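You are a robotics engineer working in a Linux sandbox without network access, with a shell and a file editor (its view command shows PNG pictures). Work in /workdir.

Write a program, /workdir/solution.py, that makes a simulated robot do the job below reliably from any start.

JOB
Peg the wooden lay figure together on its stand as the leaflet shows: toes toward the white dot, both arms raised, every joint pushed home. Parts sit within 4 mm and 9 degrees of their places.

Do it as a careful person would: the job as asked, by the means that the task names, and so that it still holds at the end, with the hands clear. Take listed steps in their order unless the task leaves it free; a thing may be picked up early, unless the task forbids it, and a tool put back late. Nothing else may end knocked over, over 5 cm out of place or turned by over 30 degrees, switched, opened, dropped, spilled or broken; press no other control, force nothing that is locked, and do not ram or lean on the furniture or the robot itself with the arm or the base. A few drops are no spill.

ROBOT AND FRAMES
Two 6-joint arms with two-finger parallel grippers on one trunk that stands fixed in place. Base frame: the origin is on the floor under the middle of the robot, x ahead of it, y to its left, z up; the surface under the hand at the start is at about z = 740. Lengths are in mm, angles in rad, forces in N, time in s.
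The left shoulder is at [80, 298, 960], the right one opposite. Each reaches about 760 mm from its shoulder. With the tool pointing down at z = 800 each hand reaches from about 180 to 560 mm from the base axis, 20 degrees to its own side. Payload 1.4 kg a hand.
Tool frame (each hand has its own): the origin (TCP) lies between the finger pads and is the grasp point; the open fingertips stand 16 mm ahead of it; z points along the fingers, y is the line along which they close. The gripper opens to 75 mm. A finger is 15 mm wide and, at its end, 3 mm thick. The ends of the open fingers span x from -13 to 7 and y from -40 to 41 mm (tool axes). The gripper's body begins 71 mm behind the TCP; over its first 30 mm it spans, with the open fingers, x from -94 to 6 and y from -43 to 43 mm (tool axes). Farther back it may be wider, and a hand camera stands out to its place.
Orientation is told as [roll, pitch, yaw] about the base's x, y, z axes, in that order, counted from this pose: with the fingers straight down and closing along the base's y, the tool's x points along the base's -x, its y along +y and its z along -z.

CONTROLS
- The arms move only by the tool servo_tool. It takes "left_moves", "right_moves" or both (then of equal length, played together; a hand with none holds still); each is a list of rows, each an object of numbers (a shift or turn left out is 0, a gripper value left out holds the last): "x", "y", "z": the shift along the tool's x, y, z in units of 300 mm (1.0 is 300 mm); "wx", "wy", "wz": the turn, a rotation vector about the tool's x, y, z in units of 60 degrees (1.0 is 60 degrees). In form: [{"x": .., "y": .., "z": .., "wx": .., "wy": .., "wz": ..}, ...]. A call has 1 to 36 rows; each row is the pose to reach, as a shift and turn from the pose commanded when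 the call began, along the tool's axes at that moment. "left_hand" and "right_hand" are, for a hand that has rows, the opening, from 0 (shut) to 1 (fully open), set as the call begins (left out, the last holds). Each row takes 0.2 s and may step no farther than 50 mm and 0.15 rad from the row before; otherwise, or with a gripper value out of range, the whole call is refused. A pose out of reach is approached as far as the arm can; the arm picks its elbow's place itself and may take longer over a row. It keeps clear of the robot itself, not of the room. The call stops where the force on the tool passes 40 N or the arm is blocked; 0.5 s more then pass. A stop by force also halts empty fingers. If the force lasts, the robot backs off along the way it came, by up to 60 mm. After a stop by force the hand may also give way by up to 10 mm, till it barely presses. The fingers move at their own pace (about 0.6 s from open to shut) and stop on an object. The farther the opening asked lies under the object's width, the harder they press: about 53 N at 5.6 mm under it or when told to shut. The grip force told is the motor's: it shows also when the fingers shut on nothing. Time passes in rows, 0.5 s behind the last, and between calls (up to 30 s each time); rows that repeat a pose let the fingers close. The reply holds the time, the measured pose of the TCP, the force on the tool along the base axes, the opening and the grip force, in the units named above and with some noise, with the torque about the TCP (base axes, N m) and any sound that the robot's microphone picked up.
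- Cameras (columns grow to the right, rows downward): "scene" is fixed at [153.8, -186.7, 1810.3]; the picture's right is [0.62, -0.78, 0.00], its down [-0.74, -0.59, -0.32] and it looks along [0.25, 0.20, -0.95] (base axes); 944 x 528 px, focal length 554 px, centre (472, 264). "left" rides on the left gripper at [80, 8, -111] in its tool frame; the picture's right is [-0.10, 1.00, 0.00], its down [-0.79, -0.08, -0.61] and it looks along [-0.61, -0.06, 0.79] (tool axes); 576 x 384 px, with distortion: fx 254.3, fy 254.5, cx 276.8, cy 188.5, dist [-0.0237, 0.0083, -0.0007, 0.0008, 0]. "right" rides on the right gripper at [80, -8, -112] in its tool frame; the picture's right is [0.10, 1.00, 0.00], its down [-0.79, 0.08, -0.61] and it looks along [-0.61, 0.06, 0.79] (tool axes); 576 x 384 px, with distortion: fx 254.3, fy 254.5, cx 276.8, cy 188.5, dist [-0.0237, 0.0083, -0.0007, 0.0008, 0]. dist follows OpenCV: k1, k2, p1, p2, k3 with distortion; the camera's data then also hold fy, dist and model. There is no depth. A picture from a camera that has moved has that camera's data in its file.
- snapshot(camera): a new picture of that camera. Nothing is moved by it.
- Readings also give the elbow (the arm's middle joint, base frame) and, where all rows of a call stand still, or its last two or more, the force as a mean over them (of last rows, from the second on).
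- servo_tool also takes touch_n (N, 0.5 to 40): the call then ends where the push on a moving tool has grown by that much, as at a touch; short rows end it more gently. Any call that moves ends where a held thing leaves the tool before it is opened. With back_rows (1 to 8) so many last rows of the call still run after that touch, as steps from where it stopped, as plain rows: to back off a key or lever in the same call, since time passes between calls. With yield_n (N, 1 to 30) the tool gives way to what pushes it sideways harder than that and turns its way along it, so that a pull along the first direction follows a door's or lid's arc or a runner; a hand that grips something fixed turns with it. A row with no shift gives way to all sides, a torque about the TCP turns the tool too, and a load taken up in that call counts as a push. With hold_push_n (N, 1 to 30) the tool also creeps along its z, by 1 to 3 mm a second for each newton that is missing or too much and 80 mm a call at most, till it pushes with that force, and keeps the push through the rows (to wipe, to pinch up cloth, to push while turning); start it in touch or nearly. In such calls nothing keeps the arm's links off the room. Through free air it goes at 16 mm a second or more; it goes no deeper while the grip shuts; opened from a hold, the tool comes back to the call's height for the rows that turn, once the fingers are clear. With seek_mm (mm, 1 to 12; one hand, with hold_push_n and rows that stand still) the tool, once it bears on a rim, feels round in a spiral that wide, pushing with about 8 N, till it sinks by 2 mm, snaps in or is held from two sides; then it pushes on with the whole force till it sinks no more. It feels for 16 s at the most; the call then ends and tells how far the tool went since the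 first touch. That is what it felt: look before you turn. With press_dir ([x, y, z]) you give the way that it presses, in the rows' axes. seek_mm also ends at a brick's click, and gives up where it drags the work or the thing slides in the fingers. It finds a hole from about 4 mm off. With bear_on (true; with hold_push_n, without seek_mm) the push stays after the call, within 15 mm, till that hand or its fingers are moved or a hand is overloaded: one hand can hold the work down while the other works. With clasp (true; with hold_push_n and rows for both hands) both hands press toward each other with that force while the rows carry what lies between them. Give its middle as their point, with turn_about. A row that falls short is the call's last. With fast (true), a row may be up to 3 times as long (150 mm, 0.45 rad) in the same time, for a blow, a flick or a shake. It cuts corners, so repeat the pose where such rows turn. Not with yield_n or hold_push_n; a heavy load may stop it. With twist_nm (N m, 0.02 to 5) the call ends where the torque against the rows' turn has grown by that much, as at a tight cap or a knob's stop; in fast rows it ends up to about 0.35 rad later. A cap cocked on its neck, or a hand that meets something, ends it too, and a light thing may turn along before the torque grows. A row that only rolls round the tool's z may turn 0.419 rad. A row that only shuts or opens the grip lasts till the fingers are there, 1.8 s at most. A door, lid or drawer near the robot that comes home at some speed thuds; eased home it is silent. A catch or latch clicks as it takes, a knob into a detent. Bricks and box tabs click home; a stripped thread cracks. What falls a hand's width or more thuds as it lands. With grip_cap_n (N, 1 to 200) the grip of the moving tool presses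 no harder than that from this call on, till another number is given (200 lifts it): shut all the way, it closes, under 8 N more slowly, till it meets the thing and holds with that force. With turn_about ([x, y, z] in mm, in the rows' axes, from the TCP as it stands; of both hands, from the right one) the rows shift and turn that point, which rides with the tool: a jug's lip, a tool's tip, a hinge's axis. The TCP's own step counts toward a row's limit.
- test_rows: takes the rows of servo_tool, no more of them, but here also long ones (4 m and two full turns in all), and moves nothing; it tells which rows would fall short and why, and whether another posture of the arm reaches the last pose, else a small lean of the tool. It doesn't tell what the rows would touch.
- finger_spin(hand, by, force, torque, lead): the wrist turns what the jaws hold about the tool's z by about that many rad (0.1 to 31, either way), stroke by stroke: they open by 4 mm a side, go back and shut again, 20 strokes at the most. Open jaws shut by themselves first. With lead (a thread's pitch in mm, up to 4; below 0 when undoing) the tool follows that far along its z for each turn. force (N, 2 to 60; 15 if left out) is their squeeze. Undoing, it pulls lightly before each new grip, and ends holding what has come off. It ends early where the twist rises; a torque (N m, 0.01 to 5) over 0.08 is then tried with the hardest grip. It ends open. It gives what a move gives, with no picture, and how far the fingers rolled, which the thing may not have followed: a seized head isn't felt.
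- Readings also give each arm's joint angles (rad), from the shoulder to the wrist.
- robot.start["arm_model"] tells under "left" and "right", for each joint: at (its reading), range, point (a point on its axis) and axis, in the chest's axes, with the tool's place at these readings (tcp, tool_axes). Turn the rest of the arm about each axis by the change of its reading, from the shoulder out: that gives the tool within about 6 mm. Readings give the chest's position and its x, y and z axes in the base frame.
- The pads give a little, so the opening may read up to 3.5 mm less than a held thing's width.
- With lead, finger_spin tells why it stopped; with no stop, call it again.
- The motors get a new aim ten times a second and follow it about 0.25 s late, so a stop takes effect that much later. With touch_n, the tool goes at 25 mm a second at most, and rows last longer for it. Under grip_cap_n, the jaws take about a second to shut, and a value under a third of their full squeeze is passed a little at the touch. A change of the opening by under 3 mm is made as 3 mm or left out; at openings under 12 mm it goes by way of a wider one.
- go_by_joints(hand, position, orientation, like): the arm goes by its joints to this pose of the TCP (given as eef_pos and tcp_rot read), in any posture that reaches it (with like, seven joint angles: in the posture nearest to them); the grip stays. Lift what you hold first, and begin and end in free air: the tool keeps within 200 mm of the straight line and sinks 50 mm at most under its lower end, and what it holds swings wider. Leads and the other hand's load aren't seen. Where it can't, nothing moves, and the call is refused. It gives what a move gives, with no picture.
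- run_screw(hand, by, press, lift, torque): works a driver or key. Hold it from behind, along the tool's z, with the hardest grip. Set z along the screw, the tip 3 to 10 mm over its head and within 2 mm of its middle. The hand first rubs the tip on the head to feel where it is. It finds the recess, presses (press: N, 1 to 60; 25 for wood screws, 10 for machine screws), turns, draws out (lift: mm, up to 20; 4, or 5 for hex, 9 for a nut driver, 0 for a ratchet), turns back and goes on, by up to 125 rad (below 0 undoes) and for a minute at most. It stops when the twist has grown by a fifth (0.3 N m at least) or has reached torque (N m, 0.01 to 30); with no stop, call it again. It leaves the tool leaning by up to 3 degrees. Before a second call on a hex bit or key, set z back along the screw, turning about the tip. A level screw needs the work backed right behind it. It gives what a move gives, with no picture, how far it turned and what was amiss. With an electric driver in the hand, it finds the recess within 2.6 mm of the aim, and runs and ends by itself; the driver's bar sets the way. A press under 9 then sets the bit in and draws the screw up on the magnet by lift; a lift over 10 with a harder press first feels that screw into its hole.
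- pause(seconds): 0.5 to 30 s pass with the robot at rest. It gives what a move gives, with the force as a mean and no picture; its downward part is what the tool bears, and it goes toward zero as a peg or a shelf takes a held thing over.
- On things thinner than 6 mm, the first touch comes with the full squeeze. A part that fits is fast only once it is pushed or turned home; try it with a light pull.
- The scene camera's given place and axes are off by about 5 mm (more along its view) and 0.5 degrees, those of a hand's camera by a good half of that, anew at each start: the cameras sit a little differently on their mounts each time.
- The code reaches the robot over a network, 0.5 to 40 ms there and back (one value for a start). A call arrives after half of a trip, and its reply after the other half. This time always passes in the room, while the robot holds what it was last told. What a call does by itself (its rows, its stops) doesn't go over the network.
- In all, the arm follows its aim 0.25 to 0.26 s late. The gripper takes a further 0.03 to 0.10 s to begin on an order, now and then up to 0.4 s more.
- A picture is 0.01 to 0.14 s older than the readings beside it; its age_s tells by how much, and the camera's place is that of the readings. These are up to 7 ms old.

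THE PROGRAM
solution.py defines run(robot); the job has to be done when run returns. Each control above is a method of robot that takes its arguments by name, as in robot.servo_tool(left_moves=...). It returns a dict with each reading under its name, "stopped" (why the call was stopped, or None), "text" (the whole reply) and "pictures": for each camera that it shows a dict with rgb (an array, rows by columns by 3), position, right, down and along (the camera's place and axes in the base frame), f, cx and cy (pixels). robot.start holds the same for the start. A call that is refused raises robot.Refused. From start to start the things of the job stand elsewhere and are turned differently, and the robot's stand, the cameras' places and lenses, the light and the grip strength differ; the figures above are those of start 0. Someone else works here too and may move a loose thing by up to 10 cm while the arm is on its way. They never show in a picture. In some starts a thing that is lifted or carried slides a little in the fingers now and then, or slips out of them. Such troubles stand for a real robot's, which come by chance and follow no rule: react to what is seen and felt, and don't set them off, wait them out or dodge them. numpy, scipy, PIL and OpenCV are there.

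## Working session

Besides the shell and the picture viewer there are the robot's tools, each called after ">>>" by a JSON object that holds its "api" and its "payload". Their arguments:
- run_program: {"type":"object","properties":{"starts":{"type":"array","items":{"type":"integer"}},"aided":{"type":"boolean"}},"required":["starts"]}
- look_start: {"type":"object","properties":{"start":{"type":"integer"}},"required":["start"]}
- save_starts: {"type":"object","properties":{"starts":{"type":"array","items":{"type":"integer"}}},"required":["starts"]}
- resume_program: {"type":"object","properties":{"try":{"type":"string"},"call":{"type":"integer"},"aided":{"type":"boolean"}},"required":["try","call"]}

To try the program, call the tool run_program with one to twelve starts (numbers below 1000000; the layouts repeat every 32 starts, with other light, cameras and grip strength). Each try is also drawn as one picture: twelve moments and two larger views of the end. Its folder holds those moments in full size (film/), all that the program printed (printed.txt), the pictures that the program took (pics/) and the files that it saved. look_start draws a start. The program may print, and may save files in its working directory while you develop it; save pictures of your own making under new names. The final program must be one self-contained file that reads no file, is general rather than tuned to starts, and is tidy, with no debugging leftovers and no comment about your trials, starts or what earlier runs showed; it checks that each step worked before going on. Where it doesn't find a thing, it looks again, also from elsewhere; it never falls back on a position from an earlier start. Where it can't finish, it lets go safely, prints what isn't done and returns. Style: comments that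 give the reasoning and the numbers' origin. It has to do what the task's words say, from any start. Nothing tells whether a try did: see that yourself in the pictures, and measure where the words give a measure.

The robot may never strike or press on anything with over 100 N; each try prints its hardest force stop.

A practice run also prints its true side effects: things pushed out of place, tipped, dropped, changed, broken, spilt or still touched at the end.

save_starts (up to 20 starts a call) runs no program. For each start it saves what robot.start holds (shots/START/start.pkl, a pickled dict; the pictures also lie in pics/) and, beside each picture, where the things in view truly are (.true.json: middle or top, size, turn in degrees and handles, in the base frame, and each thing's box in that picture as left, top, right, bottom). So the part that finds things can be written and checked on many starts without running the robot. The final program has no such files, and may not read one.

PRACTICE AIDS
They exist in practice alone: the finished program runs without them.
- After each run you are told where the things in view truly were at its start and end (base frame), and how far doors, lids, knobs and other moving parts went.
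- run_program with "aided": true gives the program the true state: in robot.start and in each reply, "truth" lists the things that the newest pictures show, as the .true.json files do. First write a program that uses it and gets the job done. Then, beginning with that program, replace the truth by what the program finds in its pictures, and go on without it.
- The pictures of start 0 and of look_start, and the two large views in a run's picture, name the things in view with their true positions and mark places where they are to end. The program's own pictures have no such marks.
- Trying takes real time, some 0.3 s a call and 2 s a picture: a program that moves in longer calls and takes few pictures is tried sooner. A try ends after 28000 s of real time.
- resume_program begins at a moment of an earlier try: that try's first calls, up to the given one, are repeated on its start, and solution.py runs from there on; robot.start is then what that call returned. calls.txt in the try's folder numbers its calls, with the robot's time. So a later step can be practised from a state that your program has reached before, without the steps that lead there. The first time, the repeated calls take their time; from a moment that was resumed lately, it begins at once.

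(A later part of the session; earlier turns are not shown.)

```bash
cd /workdir; wc -l src/* dev/*.py
```

```text
    27 src/s0_head.py
   164 src/s1_geom.py
    95 src/s2_view.py
   240 src/s3_calib.py
   176 src/s4_shapes.py
   107 src/s5_fit.py
   253 src/s5s_search.py
   326 src/s6_hand.py
   271 src/s7_plan.py
   130 src/s8_bench.py
   223 src/s9_job.py
    15 dev/a2.py
    55 dev/aid.py
    15 dev/b1.py
    56 dev/cal0.py
    51 dev/cal1.py
     6 dev/cal2.py
     0 dev/cfg.py
    15 dev/dbg.py
    14 dev/det.py
    28 dev/e1.py
    32 dev/e2.py
    32 dev/e3.py
    29 dev/e4.py
    29 dev/e5.py
   115 dev/e6.py
    23 dev/e7.py
   148 dev/e8.py
    16 dev/e9.py
    62 dev/exp_base.py
    12 dev/f0.py
    41 dev/fing.py
    42 dev/kin.py
    47 dev/lib.py
    17 dev/offline.py
    20 dev/pinfit.py
    16 dev/rec.py
   112 dev/shapefit.py
    45 dev/sim.py
    27 dev/state.py
    12 dev/stiff.py
     6 dev/surv.py
    11 dev/t10.py
    21 dev/t3.py
    15 dev/t4.py
    17 dev/t5.py
    14 dev/t6.py
    19 dev/t7.py
    10 dev/t8.py
    12 dev/t9.py
    18 dev/tiles.py
    31 dev/vis0.py
    56 dev/xbase.py
  3374 total
```

```bash
cd /workdir; cat src/s0_head.py src/s1_geom.py src/s2_view.py src/s3_calib.py
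```

```text
"""Pegs the wooden lay figure together on its stand.

Lengths are in mm and angles in rad unless a name or comment says otherwise. All places are kept in
the board frame: its origin lies on the mat under the stand's rod, z is up, and the white dot lies
toward -x. The board carries 17 small pins, which serve as the calibration target for both arms.
"""
import collections
import copy
import functools
import itertools

import cv2
import numpy as np
from scipy.linalg import block_diag
from scipy.spatial import ConvexHull, cKDTree
from scipy.spatial.distance import cdist
from scipy.spatial.transform import Rotation

cv2.setNumThreads(1)
DEG = np.pi / 180
UP = np.array([0., 0., 1.])


class Trouble(Exception):
    """A step did not work; the message says what was seen or felt."""


# ---------------------------------------------------------------------------------------------
# Poses (4 x 4, also in stacks) and the arm's nominal kinematics
# ---------------------------------------------------------------------------------------------

def shift(x=0., y=0., z=0.):
    M = np.eye(4)
    M[:3, 3] = x, y, z
    return M


def turn(axis, angle):
    """A turn about x (0), y (1) or z (2); a stack of turns for an array of angles."""
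    angle = np.asarray(angle, float)
    M = np.zeros(angle.shape + (4, 4))
    i, j = (axis + 1) % 3, (axis + 2) % 3
    M[..., 3, 3] = M[..., axis, axis] = 1
    M[..., i, i] = M[..., j, j] = np.cos(angle)
    M[..., j, i] = np.sin(angle)
    M[..., i, j] = -M[..., j, i]
    return M


def inv(M):
    N = np.zeros_like(M)
    N[..., :3, :3] = np.swapaxes(M[..., :3, :3], -1, -2)
    N[..., :3, 3] = -(N[..., :3, :3] @ M[..., :3, 3:])[..., 0]
    N[..., 3, 3] = 1
    return N


def motion(v):
    """The pose for a 6-vector of shift (mm) and rotation vector (degrees)."""
    v = np.asarray(v, float)
    M = np.zeros(v.shape[:-1] + (4, 4))
    M[..., :3, :3] = Rotation.from_rotvec(v[..., 3:] * DEG).as_matrix()
    M[..., :3, 3] = v[..., :3]
    M[..., 3, 3] = 1
    return M


def gap(A, B):
    """The 6-vector that leads from A to B in A's axes: B = A @ motion(gap(A, B))."""
    D = inv(A) @ B
    return np.concatenate([D[..., :3, 3], Rotation.from_matrix(D[..., :3, :3]).as_rotvec() / DEG], -1)


def carry(M, points):
    """The points as seen from outside the frame M (or from outside each frame of a stack)."""
    return np.asarray(points, float) @ np.swapaxes(M[..., :3, :3], -1, -2) + (
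        M[..., None, :3, 3] if M.ndim > 2 else M[:3, 3])


def placed(M, position):
    M = M.copy()
    M[..., :3, 3] = position
    return M


def norm(v):
    return np.linalg.norm(v, axis=-1)


def unit(v):
    return v / np.maximum(norm(v), 1e-9)[..., None]


def wrap(angle, period=2 * np.pi):
    return (angle + period / 2) % period - period / 2


def grid(*axes):
    return np.stack(np.meshgrid(*axes, indexing='ij'), -1).reshape(-1, len(axes))


def box_distance(points, low, high):
    outside = np.maximum(low - points, points - high)
    return norm(np.maximum(outside, 0)) + np.minimum(outside.max(-1), 0)


def skew(v):
    return np.cross(np.eye(3), v[..., None, :])


def tool_axes(heading, pitch, roll=0.):
    """The tool leaning by pitch from straight down toward heading, then rolled about the fingers."""
    return turn(2, heading) @ turn(1, np.pi - np.asarray(pitch)) @ turn(2, roll)


# The chain of robot.start["arm_model"], turned back to zero readings: (axis, offset to the joint).
# Both arms are alike once the left one's first, fifth and sixth readings are negated.
CHAIN = ((2, (0, 0, 0)), (1, (20, 0, 0)), (1, (0, 0, 264)), (1, (-60, 0, 245)), (0, (0, 0, 74)), (2, (0, 0, 0)))
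WRIST_TO_TCP = np.array([44, 0, 166.3])
JOINT_LOW = np.array([-2.5, -1.536, 0.035, -1.536, -1.536, -2.059])
JOINT_HIGH = np.array([2.5, 2.059, 3.054, 1.536, 1.536, 2.059])
STRAIGHT_ELBOW = np.arctan2(60, 245)
SIDE = {'left': 1, 'right': -1}


def link_frames(q):
    """The frames of the six joints and of the tool, from the arm's root."""
    frames, M = [], np.eye(4)
    for j, (axis, offset) in enumerate(CHAIN):
        M = M @ shift(*offset) @ turn(axis, q[..., j])
        frames.append(M)
    return frames + [M @ shift(*WRIST_TO_TCP)]


def forward(q):
    return link_frames(q)[-1]


def backward(M):
    """The elbow-up joints for a tool pose; out of reach the elbow comes out straight."""
    wrist = M[..., :3, 3] - M[..., :3, :3] @ WRIST_TO_TCP
    q1 = np.arctan2(wrist[..., 1], wrist[..., 0])
    R = turn(2, -q1) @ M
    q5 = -np.arcsin(np.clip(R[..., 1, 2], -1, 1))
    pitch = np.arctan2(R[..., 0, 2], R[..., 2, 2]) % (2 * np.pi)
    R = turn(0, -q5) @ turn(1, -pitch) @ R
    out = np.hypot(wrist[..., 0], wrist[..., 1]) - 20 - 74 * np.sin(pitch)
    up = wrist[..., 2] - 74 * np.cos(pitch)
    upper, fore = 264, np.hypot(60, 245)
    bend = np.arccos(np.clip((out ** 2 + up ** 2 - upper ** 2 - fore ** 2) / (2 * upper * fore), -1, 1))
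    q2 = np.arctan2(out, up) - np.arctan2(fore * np.sin(bend), upper + fore * np.cos(bend))
    q3 = bend + STRAIGHT_ELBOW
    return np.stack([q1, q2, q3, pitch - q2 - q3, q5, np.arctan2(R[..., 1, 0], R[..., 0, 0])], -1)


def slack(q):
    """How far (rad) the nearest joint is from its stop; a nearly straight elbow counts as a stop."""
    room = np.minimum(q - JOINT_LOW, JOINT_HIGH - q).min(-1)
    return np.minimum(room, (q[..., 2] - STRAIGHT_ELBOW - 0.2) / 2)


def jacobian(q, point=None):
    """Shift (mm) of a point of the tool and turn (rad) per rad of each joint, in the root's axes."""
    frames = link_frames(q)
    point = frames[-1][..., :3, 3] if point is None else point
    axes = [F[..., :3, axis] for F, (axis, _) in zip(frames, CHAIN)]
    return np.stack([np.concatenate([np.cross(a, point - F[..., :3, 3]), a], -1)
                     for a, F in zip(axes, frames)], -1)


def weight_torque(q):
    """Roughly what each joint carries (N m); the calibration finds how far that bends it."""
    frames = link_frames(q)
    torque = np.zeros(q.shape)
    for last, centre, kg in ((1, (0, 0, 130), 1.2), (2, (-50, 0, 120), 1.), (4, (0, 0, 0), .7), (5, (0, 0, 90), .7)):
        point = (frames[last] @ np.r_[centre, 1.])[..., :3]
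        for j in range(1, last + 1):
            lever = np.cross(point - frames[j][..., :3, 3], -UP)
            torque[..., j] += 0.00981 * kg * (lever * frames[j][..., :3, CHAIN[j][0]]).sum(-1)
    return torque


def nominal_mount(side):
    """The hand camera (right, down, along) in the tool frame, as the robot's data give it."""
    along = unit(np.array([-0.609, -0.0595 * side, 0.791]))
    right = unit(np.cross(along, UP))
    M = shift(80, 7.85 * side, -111)
    M[:3, :3] = np.c_[right, np.cross(along, right), along]
    return M


# ---------------------------------------------------------------------------------------------
# Pictures
# ---------------------------------------------------------------------------------------------

def sample(image, uv):
    """The image between its pixels, at an array (n, m, 2) of places."""
    uv = uv.astype(np.float32)
    return cv2.remap(image, uv[..., 0], uv[..., 1], cv2.INTER_LINEAR, borderMode=cv2.BORDER_REPLICATE)


class View:
    """One picture with its lens, the camera's pose in the board frame and that pose's covariance."""

    def __init__(self, picture):
        self.rgb = np.asarray(picture['rgb'])
        self.size = np.array(self.rgb.shape[1::-1])
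        self.focal = np.array([picture['f'], picture.get('fy', picture['f'])], float)
        self.centre = np.array([picture['cx'], picture['cy']], float)
        self.dist = np.array(picture.get('dist', np.zeros(5)), float)
        left, _, right = np.linalg.svd(np.c_[picture['right'], picture['down'], picture['along']])
        self.told = shift(*picture['position'])
        self.told[:3, :3] = left @ right
        self.pose, self.cov = self.told, np.eye(6)
        self.hand = self.reading = None
        self.own_jaws, self.other_jaws = [], []
        self.cache = {}

    def local(self, points, pose=None):
        pose = self.pose if pose is None else pose
        return (np.asarray(points, float) - pose[:3, 3]) @ pose[:3, :3]

    def pixels(self, local):
        flat = local[..., :2] / np.maximum(local[..., 2:], 1.)
        x, y = flat[..., 0], flat[..., 1]
        k1, k2, p1, p2, _ = self.dist
        r2 = np.minimum(x * x + y * y, 3.)
        gain = 1 + k1 * r2 + k2 * r2 * r2
        bent = np.stack([x * gain + 2 * p1 * x * y + p2 * (r2 + 2 * x * x),
                         y * gain + 2 * p2 * x * y + p1 * (r2 + 2 * y * y)], -1)
        return bent * self.focal + self.centre

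    def project(self, points, pose=None):
        return self.pixels(self.local(points, pose))

    def inside(self, uv, border=0):
        return ((uv >= border) & (uv <= self.size - 1 - border)).all(-1)

    def shows(self, point, radius=0.):
        """Whether a ball reaches into the picture; below zero, whether a point lies that far inside."""
        local = self.local(point)
        return local[2] > 40 and self.inside(self.pixels(local), -radius * self.focal[0] / local[2])

    def rays(self, uv):
        K = np.array([[self.focal[0], 0, self.centre[0]], [0, self.focal[1], self.centre[1]], [0, 0, 1]])
        flat = cv2.undistortPoints(np.asarray(uv, float).reshape(-1, 1, 2), K, self.dist).reshape(-1, 2)
        return np.c_[flat, np.ones(len(flat))] @ self.pose[:3, :3].T

    def on_level(self, uv, z):
        """Where the pixels' rays meet the height z; very far away where they don't."""
        rays, eye = self.rays(uv), self.pose[:3, 3]
        return eye + rays * ((z - eye[2]) / np.minimum(rays[:, 2], -1e-3))[:, None]

    def flow(self, local):
        """Pixels (n, 2, 3) by which points move per mm along the camera's axes."""
        J = np.zeros((len(local), 2, 3))
        J[:, 0, 0], J[:, 1, 1] = self.focal
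        J[:, :, 2] = -self.focal * local[:, :2] / local[:, 2:]
        return J / local[:, 2, None, None]

    def own_flow(self, local):
        """Pixels (n, 2, 6) by which points move per mm and degree of the camera's own motion."""
        J = self.flow(local)
        return np.concatenate([-J, J @ skew(local) * DEG], -1)

    @property
    def screens(self):
        """The grippers that hide things; the camera's own one moves with it."""
        return [Body(jaws.shape, self.pose @ jaws.pose) for jaws in self.own_jaws] + self.other_jaws

    @property
    def smooth(self):
        if 'smooth' not in self.cache:
            self.cache['smooth'] = cv2.GaussianBlur(self.rgb.astype(np.float32), (0, 0), 0.7)
        return self.cache['smooth']

    @property
    def warmth(self):
        """Red over blue: about 0.2 on wood, 0 on grey and white, -0.1 on the mat."""
        return warmth(self.smooth)


def warmth(rgb):
    return (rgb[..., 0] - rgb[..., 2]) / (rgb.sum(-1) + 15)


# ---------------------------------------------------------------------------------------------
# Calibration: where each hand and its camera truly are
# ---------------------------------------------------------------------------------------------

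# The board as measured in pictures: a 760 x 320 mat, 11 mm thick, with its pins' middles 3.3 mm up.
MAT_LOW, MAT_HIGH, TABLE_Z = np.array([-220., -380.]), np.array([100., 380.]), -11.
PINS = np.array([(x, y, 3.3) for x, ys in ((45, (300,)), (50, (210, 140, -140, -210, -280)),
                                           (-50, (290, 140, -140, -230)), (-145, (140, -140)),
                                           (-155, (290, 220, 45, -50, -250))) for y in ys])

# The edges of the left hand's open fingers in its tool frame (the right hand mirrors them), each
# run with the finger on the same side. They are the mean of many camera mountings.
FINGER_EDGES = [np.array(edge) for edge in (
    [(6, -57.8, -42.7), (6, -55.5, -37.1), (6, -52.9, -31.0), (6, -50.1, -24.4), (6, -47.1, -17.1),
     (6, -44.1, -8.6), (6, -42.2, 2.3), (6, -39.9, 14.6)],
    [(3.1, -37.5, 16.5), (-7.2, -37.5, 14.8), (-13.8, -37.5, 7.5), (-19.9, -37.5, -0.2),
     (-25.3, -37.5, -8.2), (-30.5, -37.5, -15.9), (-35.4, -37.5, -23.3), (-40.1, -37.5, -30.5)],
    [(-30.6, 37.5, -21.8), (-26.4, 37.5, -14.8), (-22.2, 37.5, -7.4), (-17.7, 37.5, 0.2),
     (-12.0, 37.5, 7.0), (-6.0, 37.5, 13.8), (3.9, 37.5, 14.4)],
    [(6, 40.2, 14.8), (6, 43.1, -0.4), (6, 45.6, -13.0), (6, 49.5, -22.3), (6, 52.9, -30.5),
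     (6, 56.0, -37.8), (6, 58.7, -44.3), (6, 60.5, -50.8), (6, 60.7, -57.3)])]


def peak_offset(strength, offsets):
    """Where along each row the strength peaks, by a parabola through the top three, and how high."""
    k = np.clip(strength.argmax(1), 1, len(offsets) - 2)
    a, b, c = (strength[np.arange(len(k)), k + i] for i in (-1, 0, 1))
    step = np.clip(0.5 * (a - c) / np.minimum(a - 2 * b + c, -1e-9), -1, 1)
    return offsets[k] + step * (offsets[1] - offsets[0]), b


def fit_mount(view, side):
    """How far (6-vector in the tool frame) the camera sits off its mount, from the open fingers."""
    points = np.concatenate(FINGER_EDGES) * [1, side, 1]
    ahead = points + 0.01 * np.concatenate([np.gradient(e, axis=0) for e in FINGER_EDGES]) * [1, side, 1]
    grey = view.smooth.mean(2)

    def edges(x):
        camera = motion(x) @ nominal_mount(side)
        uv = view.project(points, camera)
        along = unit(view.project(ahead, camera) - uv)
        flow = np.stack([view.project(points, motion(x + d) @ nominal_mount(side)) - uv for d in np.eye(6)], -1)
        return uv, side * np.c_[along[:, 1], -along[:, 0]], flow

    uv, normal, flow = edges(np.zeros(6))
    shifts = grid(*[np.arange(-10, 10.1)] * 3)
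    moved = uv + np.einsum('nij,gj->gni', flow[..., :3], shifts)
    out, on = sample(grey, moved + 2 * normal), sample(grey, moved - 2 * normal)
    contrast = np.clip((out - on) / (out + on + 10), -.3, .3).mean(1) - 2e-4 * (shifts ** 2).sum(1)
    x = np.r_[shifts[contrast.argmax()], 0, 0, 0]
    prior = 1 / np.array([3, 3, 3, .3, .3, .3]) ** 2
    offsets = np.arange(-3, 3.01, .5)
    for _ in range(5):
        uv, normal, flow = edges(x)
        profile = sample(grey, uv[:, None] + offsets[:, None] * normal[:, None])
        miss, strength = peak_offset(profile[:, 2:] - profile[:, :-2], offsets[1:-1])
        weight = (strength > 5) / (0.3 ** 2 + miss ** 2)
        J = np.einsum('ni,nij->nj', normal, flow)
        x = x + np.linalg.solve(J.T * weight @ J + np.diag(prior), J.T @ (weight * miss) - prior * x)
    return x if np.mean((strength > 5) & (abs(miss) < .6)) > .6 else None


def pin_blobs(view):
    """The middles of small warm spots with nothing but mat around them."""
    warm = view.warmth
    around = cv2.medianBlur(np.clip(warm * 400 + 128, 0, 255).astype(np.uint8), 31)
    rise = warm - (around.astype(np.float32) - 128) / 400
    count, _, boxes, middles = cv2.connectedComponentsWithStats((rise > 0.055).astype(np.uint8))
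    depths = view.local(view.on_level(middles, PINS[0, 2]))[:, 2]
    found = []
    for (x, y, w, h, area), depth in zip(boxes[1:], depths[1:]):
        width = np.sqrt(4 * area / np.pi) * depth / view.focal[0]
        if area < 4 or not 4 < width < 13 or max(w, h) > 2.2 * min(w, h) or \
                not view.inside(np.array([(x, y), (x + w, y + h)]), 3).all():
            continue
        box = np.s_[y - 3:y + h + 3, x - 3:x + w + 3]
        rim = np.ones((h + 6, w + 6), bool)
        rim[1:-1, 1:-1] = False
        light = view.smooth[box].sum(2)[rim]
        top = rise[box].max()
        if top < 0.09 or np.percentile(warm[box][rim], 90) > warm[box].max() - 0.1 or \
                np.median(warm[box][rim]) > 0.02 or light.min() < 0.35 * np.median(light):
            continue
        weight = np.clip(rise[box] / top - 0.25, 0, 0.5)
        rows, columns = np.mgrid[box]
        found.append(np.array([(weight * columns).sum(), (weight * rows).sum()]) / weight.sum())
    return np.array(found).reshape(-1, 2)


def pose_from_points(view, points, uv, start, noise):
    """The camera pose that fits known points and the view's own pose, with the points' evidence.

    Evidence is (pose, H, b): a step d from that pose costs d'Hd - 2b'd."""
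    pose, prior = start, np.linalg.inv(view.cov)
    for _ in range(6):
        local = view.local(points, pose)
        miss = uv - view.pixels(local)
        weight = np.repeat(1 / (noise ** 2 + 0.25 * (miss ** 2).sum(1)), 2)
        J = view.own_flow(local).reshape(-1, 6)
        H, b = J.T * weight @ J, J.T @ (weight * miss.ravel())
        evidence = (pose, H, b)
        pose = pose @ motion(np.linalg.solve(H + prior, b + prior @ gap(pose, view.pose)))
    return pose, evidence


def match_pins(view, least):
    """The pins' evidence on the camera's pose, or None where fewer than least of them agree."""
    blobs = pin_blobs(view)
    if len(blobs) < least:
        return None
    seen = view.on_level(blobs, PINS[0, 2]) @ [1, 1j, 0]
    pins = PINS @ [1, 1j, 0]
    # Each pair of spots, taken for each pair of pins, gives a turn, a scale and a shift on the mat.
    i, j = np.triu_indices(len(seen), 1)
    k, m = np.nonzero(1 - np.eye(len(pins)))
    factor = (pins[k] - pins[m]) / (seen[i] - seen[j])[:, None]
    a, b = np.nonzero((abs(np.log(abs(factor))) < 0.2) & (abs(np.angle(factor)) < 0.5))
    mapped = (seen - seen[i[a], None]) * factor[a, b, None] + pins[k[b], None]
    reach = 10 + 4 * np.sqrt(np.trace(view.cov[:3, :3])) + 25 * np.sqrt(np.trace(view.cov[3:, 3:]))
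    mapped = np.concatenate([seen[None], mapped[np.median(abs(mapped - seen), 1) < reach]])
    distance = abs(mapped[..., None] - pins)
    votes = np.exp(-(distance.min(2) / 10) ** 2).sum(1)
    best, most, tried = None, least - 1, set()
    for guess in np.argsort(-votes)[:40]:
        which, close = distance[guess].argmin(1), distance[guess].min(1) < 14
        key = tuple(np.where(close, which, -1))
        if key in tried or len(tried) > 5:
            continue
        tried.add(key)
        pose = view.pose
        for tolerance in (5, 2.5, 1.2):
            if close.sum() < least:
                break
            pose, evidence = pose_from_points(view, PINS[which[close]], blobs[close], pose, 0.25)
            miss, which = cKDTree(view.project(PINS, pose)).query(blobs)
            close = miss < tolerance
        else:
            step = gap(view.pose, pose)
            if close.sum() > most and step @ np.linalg.solve(view.cov, step) < 60:
                best, most = evidence, close.sum()
    return best


class Calibration:
    """Turns an arm's readings into true poses in the board frame, fitted to all its pictures so far.

    The 28 numbers (mm and degrees): the root's pose, an offset for each joint, the sag of four
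    joints per N m, the play of each joint, and a last correction at the tool. A reading is the six
    motor angles and, for each joint, the side (-1 to 1) of its play that the motor leans on."""

    # The board may stand anywhere before the robot; the rest follows the robot's description.
    MEAN = np.r_[np.zeros(12), 0, 0, .5, .5, .15, .02, .02, .05, .12, .12, np.zeros(6)]
    SPREAD = np.r_[150, 150, 6, .7, .7, 12, 1, 2, 2, 2.5, 2.5, 2.5, .12, .15, .7, .7,
                   .08, .04, .04, .06, .08, .08, 1.5, 1.5, 1.5, .3, .3, .3]
    # What no model explains from one picture to the next, per joint in degrees.
    SCATTER = np.array([.12, .05, .05, .08, .13, .13])

    def __init__(self, side):
        self.side = side
        self.first_root = shift(60 - 520, 300 * side - 50, 960 - 751)
        self.x, self.cov = self.MEAN.copy(), np.diag(self.SPREAD ** 2)
        self.mount = nominal_mount(side)
        self.mount_fits, self.evidence = [], []

    @property
    def play(self):
        return np.maximum(self.x[16:22], 0.02) * DEG

    @property
    def root(self):
        return self.first_root @ motion(self.x[:6])

    def bend(self, q, x=None):
        """True joint angles less the motors', play aside."""
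        x = self.x if x is None else x
        return (x[6:12] + np.r_[0, x[12:16], 0] * weight_torque(q)) * DEG

    def joints(self, reading, x=None):
        x = self.x if x is None else x
        q, lean = reading[..., :6], reading[..., 6:]
        return q + self.bend(q, x) - x[16:22] * DEG * lean

    def tool(self, joints, x=None):
        x = self.x if x is None else x
        return self.first_root @ motion(x[:6]) @ forward(joints) @ motion(x[22:])

    def solve(self, tool):
        """The true joint angles that put the tool there."""
        return backward(inv(self.root) @ tool @ inv(motion(self.x[22:])))

    def cameras(self, readings):
        """The camera poses, their change with the 28 numbers, and their scatter."""
        joints = self.joints(readings)
        poses = self.tool(joints) @ self.mount
        slopes = [gap(poses, self.tool(self.joints(readings, x), x) @ self.mount)
                  for x in self.x + 0.01 * np.eye(len(self.x))]
        wobble = np.stack([gap(poses, self.tool(joints + d) @ self.mount) for d in np.diag(self.SCATTER * DEG)], -1)
        scatter = wobble @ np.swapaxes(wobble, -1, -2) + np.diag(np.r_[[.2] * 3, [.03] * 3] ** 2)
        return poses, np.stack(slopes, -1) / 0.01, scatter

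    def place(self, view):
        poses, slopes, scatter = self.cameras(view.reading[None])
        view.pose, view.cov = poses[0], slopes[0] @ self.cov @ slopes[0].T + scatter[0]

    def learn_mount(self, view):
        fit = fit_mount(view, self.side)
        if fit is not None:
            self.mount_fits.append(fit)
            self.mount = motion(np.median(self.mount_fits, 0)) @ nominal_mount(self.side)

    def learn(self, reading, evidence):
        self.evidence.append((reading,) + evidence)
        readings, poses, H, b = map(np.array, zip(*self.evidence))
        prior = 1 / self.SPREAD ** 2
        for _ in range(6):
            model, J, scatter = self.cameras(readings)
            soften = np.linalg.inv(np.eye(6) + H @ scatter)
            weight = soften @ H
            pull = (soften @ (b[..., None] - H @ gap(poses, model)[..., None]))[..., 0]
            # A picture that the rest contradict counts less; the newest one has not been fitted yet.
            surprise = np.einsum('ni,nij,nj->n', pull, np.linalg.pinv(weight, 1e-7, hermitian=True), pull)
            trust = 1 / (1 + surprise / max(15, np.median(surprise)))
            if len(trust) < 6:
                trust[:] = 1
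            information = np.einsum('n,nik,nij,njl->kl', trust, J, weight, J, optimize=True) + np.diag(prior)
            step = np.linalg.solve(information, np.einsum('n,nik,ni->k', trust, J, pull) - prior * (self.x - self.MEAN))
            self.x = self.x + step
            if abs(step).max() < 0.05:
                break
        self.cov = np.linalg.inv(information)


def apply_evidence(view, evidence):
    """Moves the view to the pose that its evidence and its present pose agree on."""
    pose, H, b = evidence
    prior = np.linalg.inv(view.cov)
    view.cov = np.linalg.inv(H + prior)
    view.pose = pose @ motion(view.cov @ (b + prior @ gap(pose, view.pose)))
```

```bash
cd /workdir; cat src/s4_shapes.py src/s5_fit.py
```

```text
# ---------------------------------------------------------------------------------------------
# The parts: convex pieces measured in close pictures, and how they go together
# ---------------------------------------------------------------------------------------------

WOOD, DARK, OTHER = range(3)


def lathe(*rings, sides=24, power=2.):
    """The corners of a turned piece, from rings (z, radius) or (z, radius along x, radius along y)."""
    c, s = np.cos(np.arange(sides) * 2 * np.pi / sides), np.sin(np.arange(sides) * 2 * np.pi / sides)
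    bulge = (abs(c) ** power + abs(s) ** power) ** (-1 / power)
    return np.concatenate([np.c_[ring[1] * c * bulge, ring[-1] * s * bulge, np.full(sides, ring[0])] for ring in rings])


def bead(z, radius, low, high, x=0.):
    """A ball around (x, 0, z), cut flat at the heights low and high."""
    angles = np.linspace(*np.arcsin((np.array([low, high]) - z) / radius), 8)
    return lathe(*zip(z + radius * np.sin(angles), radius * np.cos(angles))) + [x, 0, 0]


def block(low, high):
    return grid(*zip(low, high)).astype(float)


class Piece:
    """A convex solid."""

    def __init__(self, corners, finish=WOOD):
        self.corners, self.finish = corners, finish
        self.hull = ConvexHull(corners)
        self.planes = np.unique(self.hull.equations.round(4), axis=0)
        self.centre = (corners.min(0) + corners.max(0)) / 2
        self.radius = norm(corners - self.centre).max()

    def depth(self, points):
        return -(points @ self.planes[:, :3].T + self.planes[:, 3]).max(-1)

    def crossing(self, eye, points, grown=0.):
        """Where the ray from eye through each point (at 1) enters the piece; inf where it misses."""
        rays = points - eye
        found = np.full(len(points), np.inf)
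        near = norm(np.cross(unit(rays), self.centre - eye)) < self.radius + max(grown, 0)
        if near.any():
            height, rate = self.planes[:, :3] @ eye + self.planes[:, 3] - grown, rays[near] @ self.planes[:, :3].T
            at = -height / np.where(rate == 0, 1e-9, rate)
            enter, leave = np.where(rate < 0, at, 0).max(1), np.where(rate >= 0, at, np.inf).min(1)
            found[near] = np.where(enter < leave, enter, np.inf)
        return found

    def balls(self):
        """A few balls that stand for the piece to within about 1.5 mm."""
        faces = self.corners[self.hull.simplices]
        mixes = np.random.default_rng(0).dirichlet([.7] * 3, 1 + 1200 // len(faces))
        bare = np.r_[self.corners, (mixes @ faces).reshape(-1, 3)]
        half = np.ptp(self.corners, axis=0) / 2
        centres = self.centre + grid(*[np.arange(-(h // 2), h // 2 + 1) * 2 for h in half])
        radii = self.depth(centres) + 0.8
        centres, radii = centres[radii > 2], radii[radii > 2]
        covers = cdist(centres, bare) < radii[:, None] + 2
        chosen = []
        while covers.shape[1] > 0.04 * len(bare) and covers.any():
            chosen.append((covers.sum(1) + 0.01 * radii).argmax())
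            covers = covers[:, ~covers[chosen[-1]]]
        return np.c_[centres[chosen], radii[chosen]]


def peg(x, z, square=False, height=12.):
    """A dark peg, 6 mm across, with its chamfer."""
    rings = (0, 2.95), (height - 1.6, 2.95), (height, 1.85)
    corners = np.concatenate([block((-r, -r, h), (r, r, h))[::2] for h, r in rings]) if square else lathe(*rings, sides=12)
    return Piece(corners + [x, 0, z], DARK)


class Shape:
    """A kind of part. Its origin is the mouth of its socket, z is up, and toes point along -y.

    period: the turn about z after which it looks the same (0 for a round part).
    grips: where the pads may lie, as (height or point, direction of closing or None for any, width, cost).
    lies: how it rests when it has fallen over, as (tilt, azimuth of the side that is down) in degrees;
    in these poses its centre of mass lies lowest."""

    def __init__(self, name, period, grips, *pieces, lies=()):
        self.name, self.period, self.grips = name, period, grips
        self.pieces = [p if isinstance(p, Piece) else Piece(p) for p in pieces]
        self.corners = np.concatenate([p.corners for p in self.pieces])
        self.centre = (self.corners.min(0) + self.corners.max(0)) / 2
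        self.radius = norm(self.corners - self.centre).max()
        rests = [turn(1, tilt * DEG) @ turn(2, -azimuth * DEG) for tilt, azimuth in ((0, 0), *lies)]
        # Each resting pose, the upright one first, with its middle over the origin of a level surface.
        self.rests = [placed(M, -np.r_[carry(M, self.centre)[:2], carry(M, self.corners)[:, 2].min()]) for M in rests]

    def balls(self):
        return np.concatenate([p.balls() for p in self.pieces])


X, Y = np.eye(3)[:2]
FOOT = Shape('foot', 2 * np.pi, [(13, X, 19.5, 0), (18, None, 18, .5), (27, None, 6, 3)],
             lathe((0, 10), (7, 10), (14, 9.3), (21, 8)),
             np.array([(s * x, -y, k * (16.4 - 0.325 * y)) for s in (1, -1) for k in (0, 1)
                       for x, y in ((8.6, 4.7), (9.8, 18.3), (10.3, 24.5), (9.2, 32.5), (4.3, 38))]),
             peg(0, 21), lies=[(96, 0), (96, 180)])
SHIN = Shape('shin', 0, [(34, None, 21.4, 0), (55.7, None, 19.4, 1.5)],
             lathe((0, 7), (10, 8.3), (20, 9.7), (30, 10.5), (36, 10.7), (42, 10), (48, 7)),
             bead(55.7, 9.7, 48, 62), peg(0, 62), lies=[(88, 0)])
THIGH = Shape('thigh', 0, [(41, None, 26, 0), (58, None, 22.6, 1.5)],
              lathe((0, 9.1), (12, 10.5), (24, 11.7), (36, 12.9), (46, 13.1), (51, 8.2)),
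              bead(58.1, 11.3, 50, 66), peg(0, 66), lies=[(85, 0)])
PELVIS = Shape('pelvis', np.pi, [(16, Y, 36, 0), (16, X, 67, 2), (42, X, 6, 3), (42, Y, 6, 3)],
               lathe((0, 33.5, 17.6), (8, 33.5, 18.1), (20, 33.3, 18), (28, 30.3, 16.4), (36, 22.8, 12.3),
                     sides=32, power=3.), peg(0, 36, True), lies=[(90, 90)])
# The ball itself tells nothing of its square socket's turn; the pads find that on the square peg.
WAIST = Shape('waist ball', np.pi / 2, [(29, X, 6, 0), (29, Y, 6, 0), (13, None, 31, 5)],
              bead(11, 15.5, 0, 22), peg(0, 22, True), lies=[(116, 0)])
TORSO = Shape('torso', np.pi, [(34, Y, 39.6, 0), (49, None, 38, 2), (64, None, 6, 3), (9, X, 63, 3)],
              lathe((0, 25.6, 13.7), (10, 31.3, 16), (20, 35.7, 18.2), (30, 39.1, 19.8), (42.5, 39.9, 19.9), sides=32),
              lathe((42.5, 20, 19.1), (48, 18.6, 18.2), (54, 15.3, 14.8), (58, 9.2, 9.2)),
              peg(0, 58), peg(32, 42.5, True), peg(-32, 42.5, True), lies=[(84, 90), (107, 90)])
NECK = Shape('neck', 0, [(12, None, 16, 0), (23, None, 6, 3)],
             lathe((0, 8.9), (6, 7.8)), lathe((6, 7.8), (17, 8)), peg(0, 17), lies=[(93, 0)])
HEAD = Shape('head', 0, [(25, None, 32.6, 0)],
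             lathe((0, 8.1), (6, 11.8), (13, 14.7), (21, 16.3), (28, 16.3), (35, 14.2), (41, 9.7), (44, 2.5)),
             lies=[(82, 0)])
ARM = Shape('arm', 2 * np.pi, [(11, None, 22, 0), ((19, 0, 10), Y, 17.8, .3), ((53, 0, 10.5), None, 20.8, 1.5)],
            bead(8.6, 11.1, 0, 19.6), bead(9.5, 10.4, 0, 17.2, 53),
            lathe((8, 7.5), (19, 8.9), (32, 8), (46, 6.6), sides=16)[:, [2, 0, 1]] + [0, 0, 9.5],
            peg(53, 17.2), lies=[(113, 90), (113, -90)])
FOREARM = Shape('forearm', 0, [(14, None, 17, 0), (40, None, 14.4, 1.5)],
                lathe((0, 7), (8, 8.6), (16, 8.4), (26, 7.1), (34, 6.1)), bead(39.9, 7.2, 34, 44),
                peg(0, 44), lies=[(93, 0)])
HAND = Shape('hand', np.pi, [(height, turn(2, angle * DEG)[:3, 0], size * 2 * np.hypot(11.2 * np.cos(angle * DEG), 7.1 * np.sin(angle * DEG)),
                              extra + 2.5 * abs(np.sin(2 * angle * DEG)))
                             for height, size, extra in ((15, 1, 0), (23, .93, 1)) for angle in (-30, -15, 0, 15, 30, 90)],
             lathe((0, 9.8, 6.2), (6, 10.9, 7.1), (14, 11.2, 7.1), (23, 10.2, 6.6), (30, 8.1, 5.3), (36, 3.3, 2.1)),
             lies=[(96, 90)])
STAND = Shape('stand', 2 * np.pi, [], Piece(lathe((0, 64), (13.5, 64), (18, 59), (20, 52), sides=48), OTHER),
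              Piece(lathe((20, 1.95), (187, 1.95), sides=8), OTHER), peg(19, 20, True, 10), peg(-19, 20, True, 10))
STAND.balls = np.r_[[(0, 0, z, 2.5) for z in range(21, 187, 3)], [(x, 0, 26, 5) for x in (19, -19)]]

# The leaflet's steps in their order: the part, the step that it sits on (None: the stand), its place
# there and its turn. Steps of the same shape may be done in either order.
STEPS = [(FOOT, None, (19, 0, 20), 0), (FOOT, None, (-19, 0, 20), 0),
         (SHIN, 0, (0, 0, 21), 0), (SHIN, 1, (0, 0, 21), 0),
         (THIGH, 2, (0, 0, 62), 0), (THIGH, 3, (0, 0, 62), 0),
         (PELVIS, None, (0, 0, 169), 0), (WAIST, 6, (0, 0, 36), 0), (TORSO, 7, (0, 0, 22), 0),
         (NECK, 8, (0, 0, 58), 0), (HEAD, 9, (0, 0, 17), 0),
         (ARM, 8, (32, 0, 42.5), 0), (ARM, 8, (-32, 0, 42.5), np.pi),
         (FOREARM, 11, (53, 0, 17.2), 0), (FOREARM, 12, (53, 0, 17.2), 0),
         (HAND, 13, (0, 0, 44), 0), (HAND, 14, (0, 0, 44), 0)]
SHAPES = list(dict.fromkeys(step[0] for step in STEPS))


class Body:
    """A shape somewhere, with the spread (mm and degrees, in the board's axes) of what is known of its pose."""

    def __init__(self, shape, pose, spread=(2, 2, .6, 1, 1, 6)):
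        self.shape, self.pose, self.spread = shape, pose, np.array(spread, float)
        self.support = self.points = 0

    @property
    def centre(self):
        return carry(self.pose, self.shape.centre)

    @property
    def balls(self):
        return moved_balls(self.pose, self.shape.balls)

    @property
    def tilt(self):
        return np.arccos(np.clip(self.pose[2, 2], -1, 1))


def moved_balls(M, balls):
    return np.c_[carry(M, balls[:, :3]), balls[:, 3]]


# ---------------------------------------------------------------------------------------------
# Fitting shapes to pictures by their outlines
# ---------------------------------------------------------------------------------------------

def outline(view, body, spacing):
    """Points (own frame) on the outline of the body's pieces, their outward normals in the picture,
    and the number of the piece that each lies on."""
    found = []
    for k, piece in enumerate(body.shape.pieces):
        uv = view.project(carry(body.pose, piece.corners))
        a = cv2.convexHull(uv.astype(np.float32), returnPoints=False)[:, 0]
        b = np.roll(a, -1)
        sides = uv[b] - uv[a]
        run = np.r_[0, np.cumsum(norm(sides))]
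        count = int(np.clip(run[-1] / spacing, 8, 150))
        at = (np.arange(count) + 0.5) * run[-1] / count
        side = np.clip(np.searchsorted(run, at) - 1, 0, len(a) - 1)
        t = ((at - run[side]) / np.maximum(np.diff(run)[side], 1e-9))[:, None]
        found.append((piece.corners[a[side]] * (1 - t) + piece.corners[b[side]] * t,
                      unit(sides[side, ::-1] * [1, -1]), np.full(count, k)))
    return [np.concatenate(column) for column in zip(*found)]


def in_sight(view, points, finish, others, own=None, pieces=None):
    """Which outline points nothing hides, and which of them have no wood of a part right behind."""
    eye = view.pose[:3, 3]
    seen = view.inside(view.project(points), 3) & (view.local(points)[:, 2] > 30)
    clear = np.ones(len(points), bool)
    rays = unit(points - eye)
    for body in others:
        if norm(np.cross(rays, body.centre - eye)).min() > body.shape.radius + 2:
            continue
        back = inv(body.pose)
        own_eye, own_points = carry(back, eye), carry(back, points)
        for k, piece in enumerate(body.shape.pieces):
            at = piece.crossing(own_eye, own_points, 0.4 if body is own else 1.)
            if body is own:
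                at[pieces == k] = np.inf
            seen &= at > 1
            if piece.finish == WOOD:
                clear &= np.isinf(at) | (finish != WOOD)
    return seen, seen & clear


def visible_outline(view, body, others, spacing=2.5):
    """The part of the body's outline that should show as an edge: points, normals and finishes."""
    points, normals, pieces = outline(view, body, spacing)
    finish = np.array([p.finish for p in body.shape.pieces])[pieces]
    around = [body] + [b for b in others if b is not body] + view.screens
    keep = in_sight(view, carry(body.pose, points), finish, around, body, pieces)[1]
    return points[keep], normals[keep], finish[keep]


def find_edges(view, uv, normals, reach):
    """How far (pixels) along each normal the best edge lies, and its strength. A change of colour
    counts more than one of brightness, which a shadow makes too."""
    offsets = np.arange(-reach - 1, reach + 1.01, 0.5)
    profile = sample(view.smooth, uv[:, None] + offsets[:, None] * normals[:, None])
    change = (profile[:, 2:] - profile[:, :-2]) * np.sqrt(80 / (profile.mean((1, 2), keepdims=True) + 10))
    grey = change.mean(2, keepdims=True)
    strength = np.sqrt(grey[..., 0] ** 2 + 4 * ((change - grey) ** 2).sum(2))
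    return peak_offset(strength * np.exp(-(offsets[1:-1] / (2 * reach)) ** 2), offsets[1:-1])


def fit(bodies, views, others=(), reaches=(5, 3.5, 2.5, 1.5, 1.5), keep_views=False):
    """Moves the bodies and the views, each within its spread, until the outlines lie on edges.

    Each body gets its support (the share of its visible outline that lies on an edge) and the number
    of points that this rests on."""
    things = list(bodies) + list(views)
    starts = [thing.pose for thing in things]
    axes = [np.kron(np.eye(2), body.pose[:3, :3]) / body.spread[:, None] for body in bodies]
    priors = [A.T @ A for A in axes] + [np.linalg.inv(view.cov) for view in views]
    for reach in reaches:
        H = block_diag(*priors)
        pull = np.concatenate([P @ gap(thing.pose, start) for P, thing, start in zip(priors, things, starts)])
        hits = [[np.zeros(0, bool)] for _ in bodies]
        for (i, body), (j, view) in itertools.product(enumerate(bodies), enumerate(views, len(bodies))):
            if not view.shows(body.centre, body.shape.radius):
                continue
            points, normals, _ = visible_outline(view, body, list(bodies) + list(others))
            if len(points) < 6:
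                continue
            local = view.local(carry(body.pose, points))
            miss, strength = find_edges(view, view.pixels(local), normals, reach)
            # Neighbouring points share their errors, hence the factor; an edge on the ground has a shadow.
            weight = (strength > 4) * (abs(miss) < reach) / (3 * ((0.1 + 0.15 * reach) ** 2 + miss ** 2))
            weight *= np.where(carry(body.pose, points)[:, 2] < 1.5, 0.3, 1)
            push = np.einsum('ni,nij->nj', normals, view.flow(local)) @ view.pose[:3, :3].T @ body.pose[:3, :3]
            J = np.c_[push, np.cross(points, push) * DEG, np.einsum('ni,nij->nj', normals, view.own_flow(local))]
            at = np.r_[6 * i:6 * i + 6, 6 * j:6 * j + 6]
            H[np.ix_(at, at)] += J.T * weight @ J
            pull[at] += J.T @ (weight * miss)
            hits[i].append((strength > 4) & (abs(miss) < 0.8))
        cov = np.linalg.inv(H)
        for thing, step in zip(things, (cov @ pull).reshape(-1, 6)):
            thing.pose = thing.pose @ motion(step)
    for i, body in enumerate(bodies):
        found = np.concatenate(hits[i])
        body.support, body.points = found.sum() / (len(found) + 5), len(found)
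    for j, view in enumerate(views, len(bodies)):
        if keep_views:
            view.cov = cov[6 * j:6 * j + 6, 6 * j:6 * j + 6]
        else:
            view.pose = starts[j]
```

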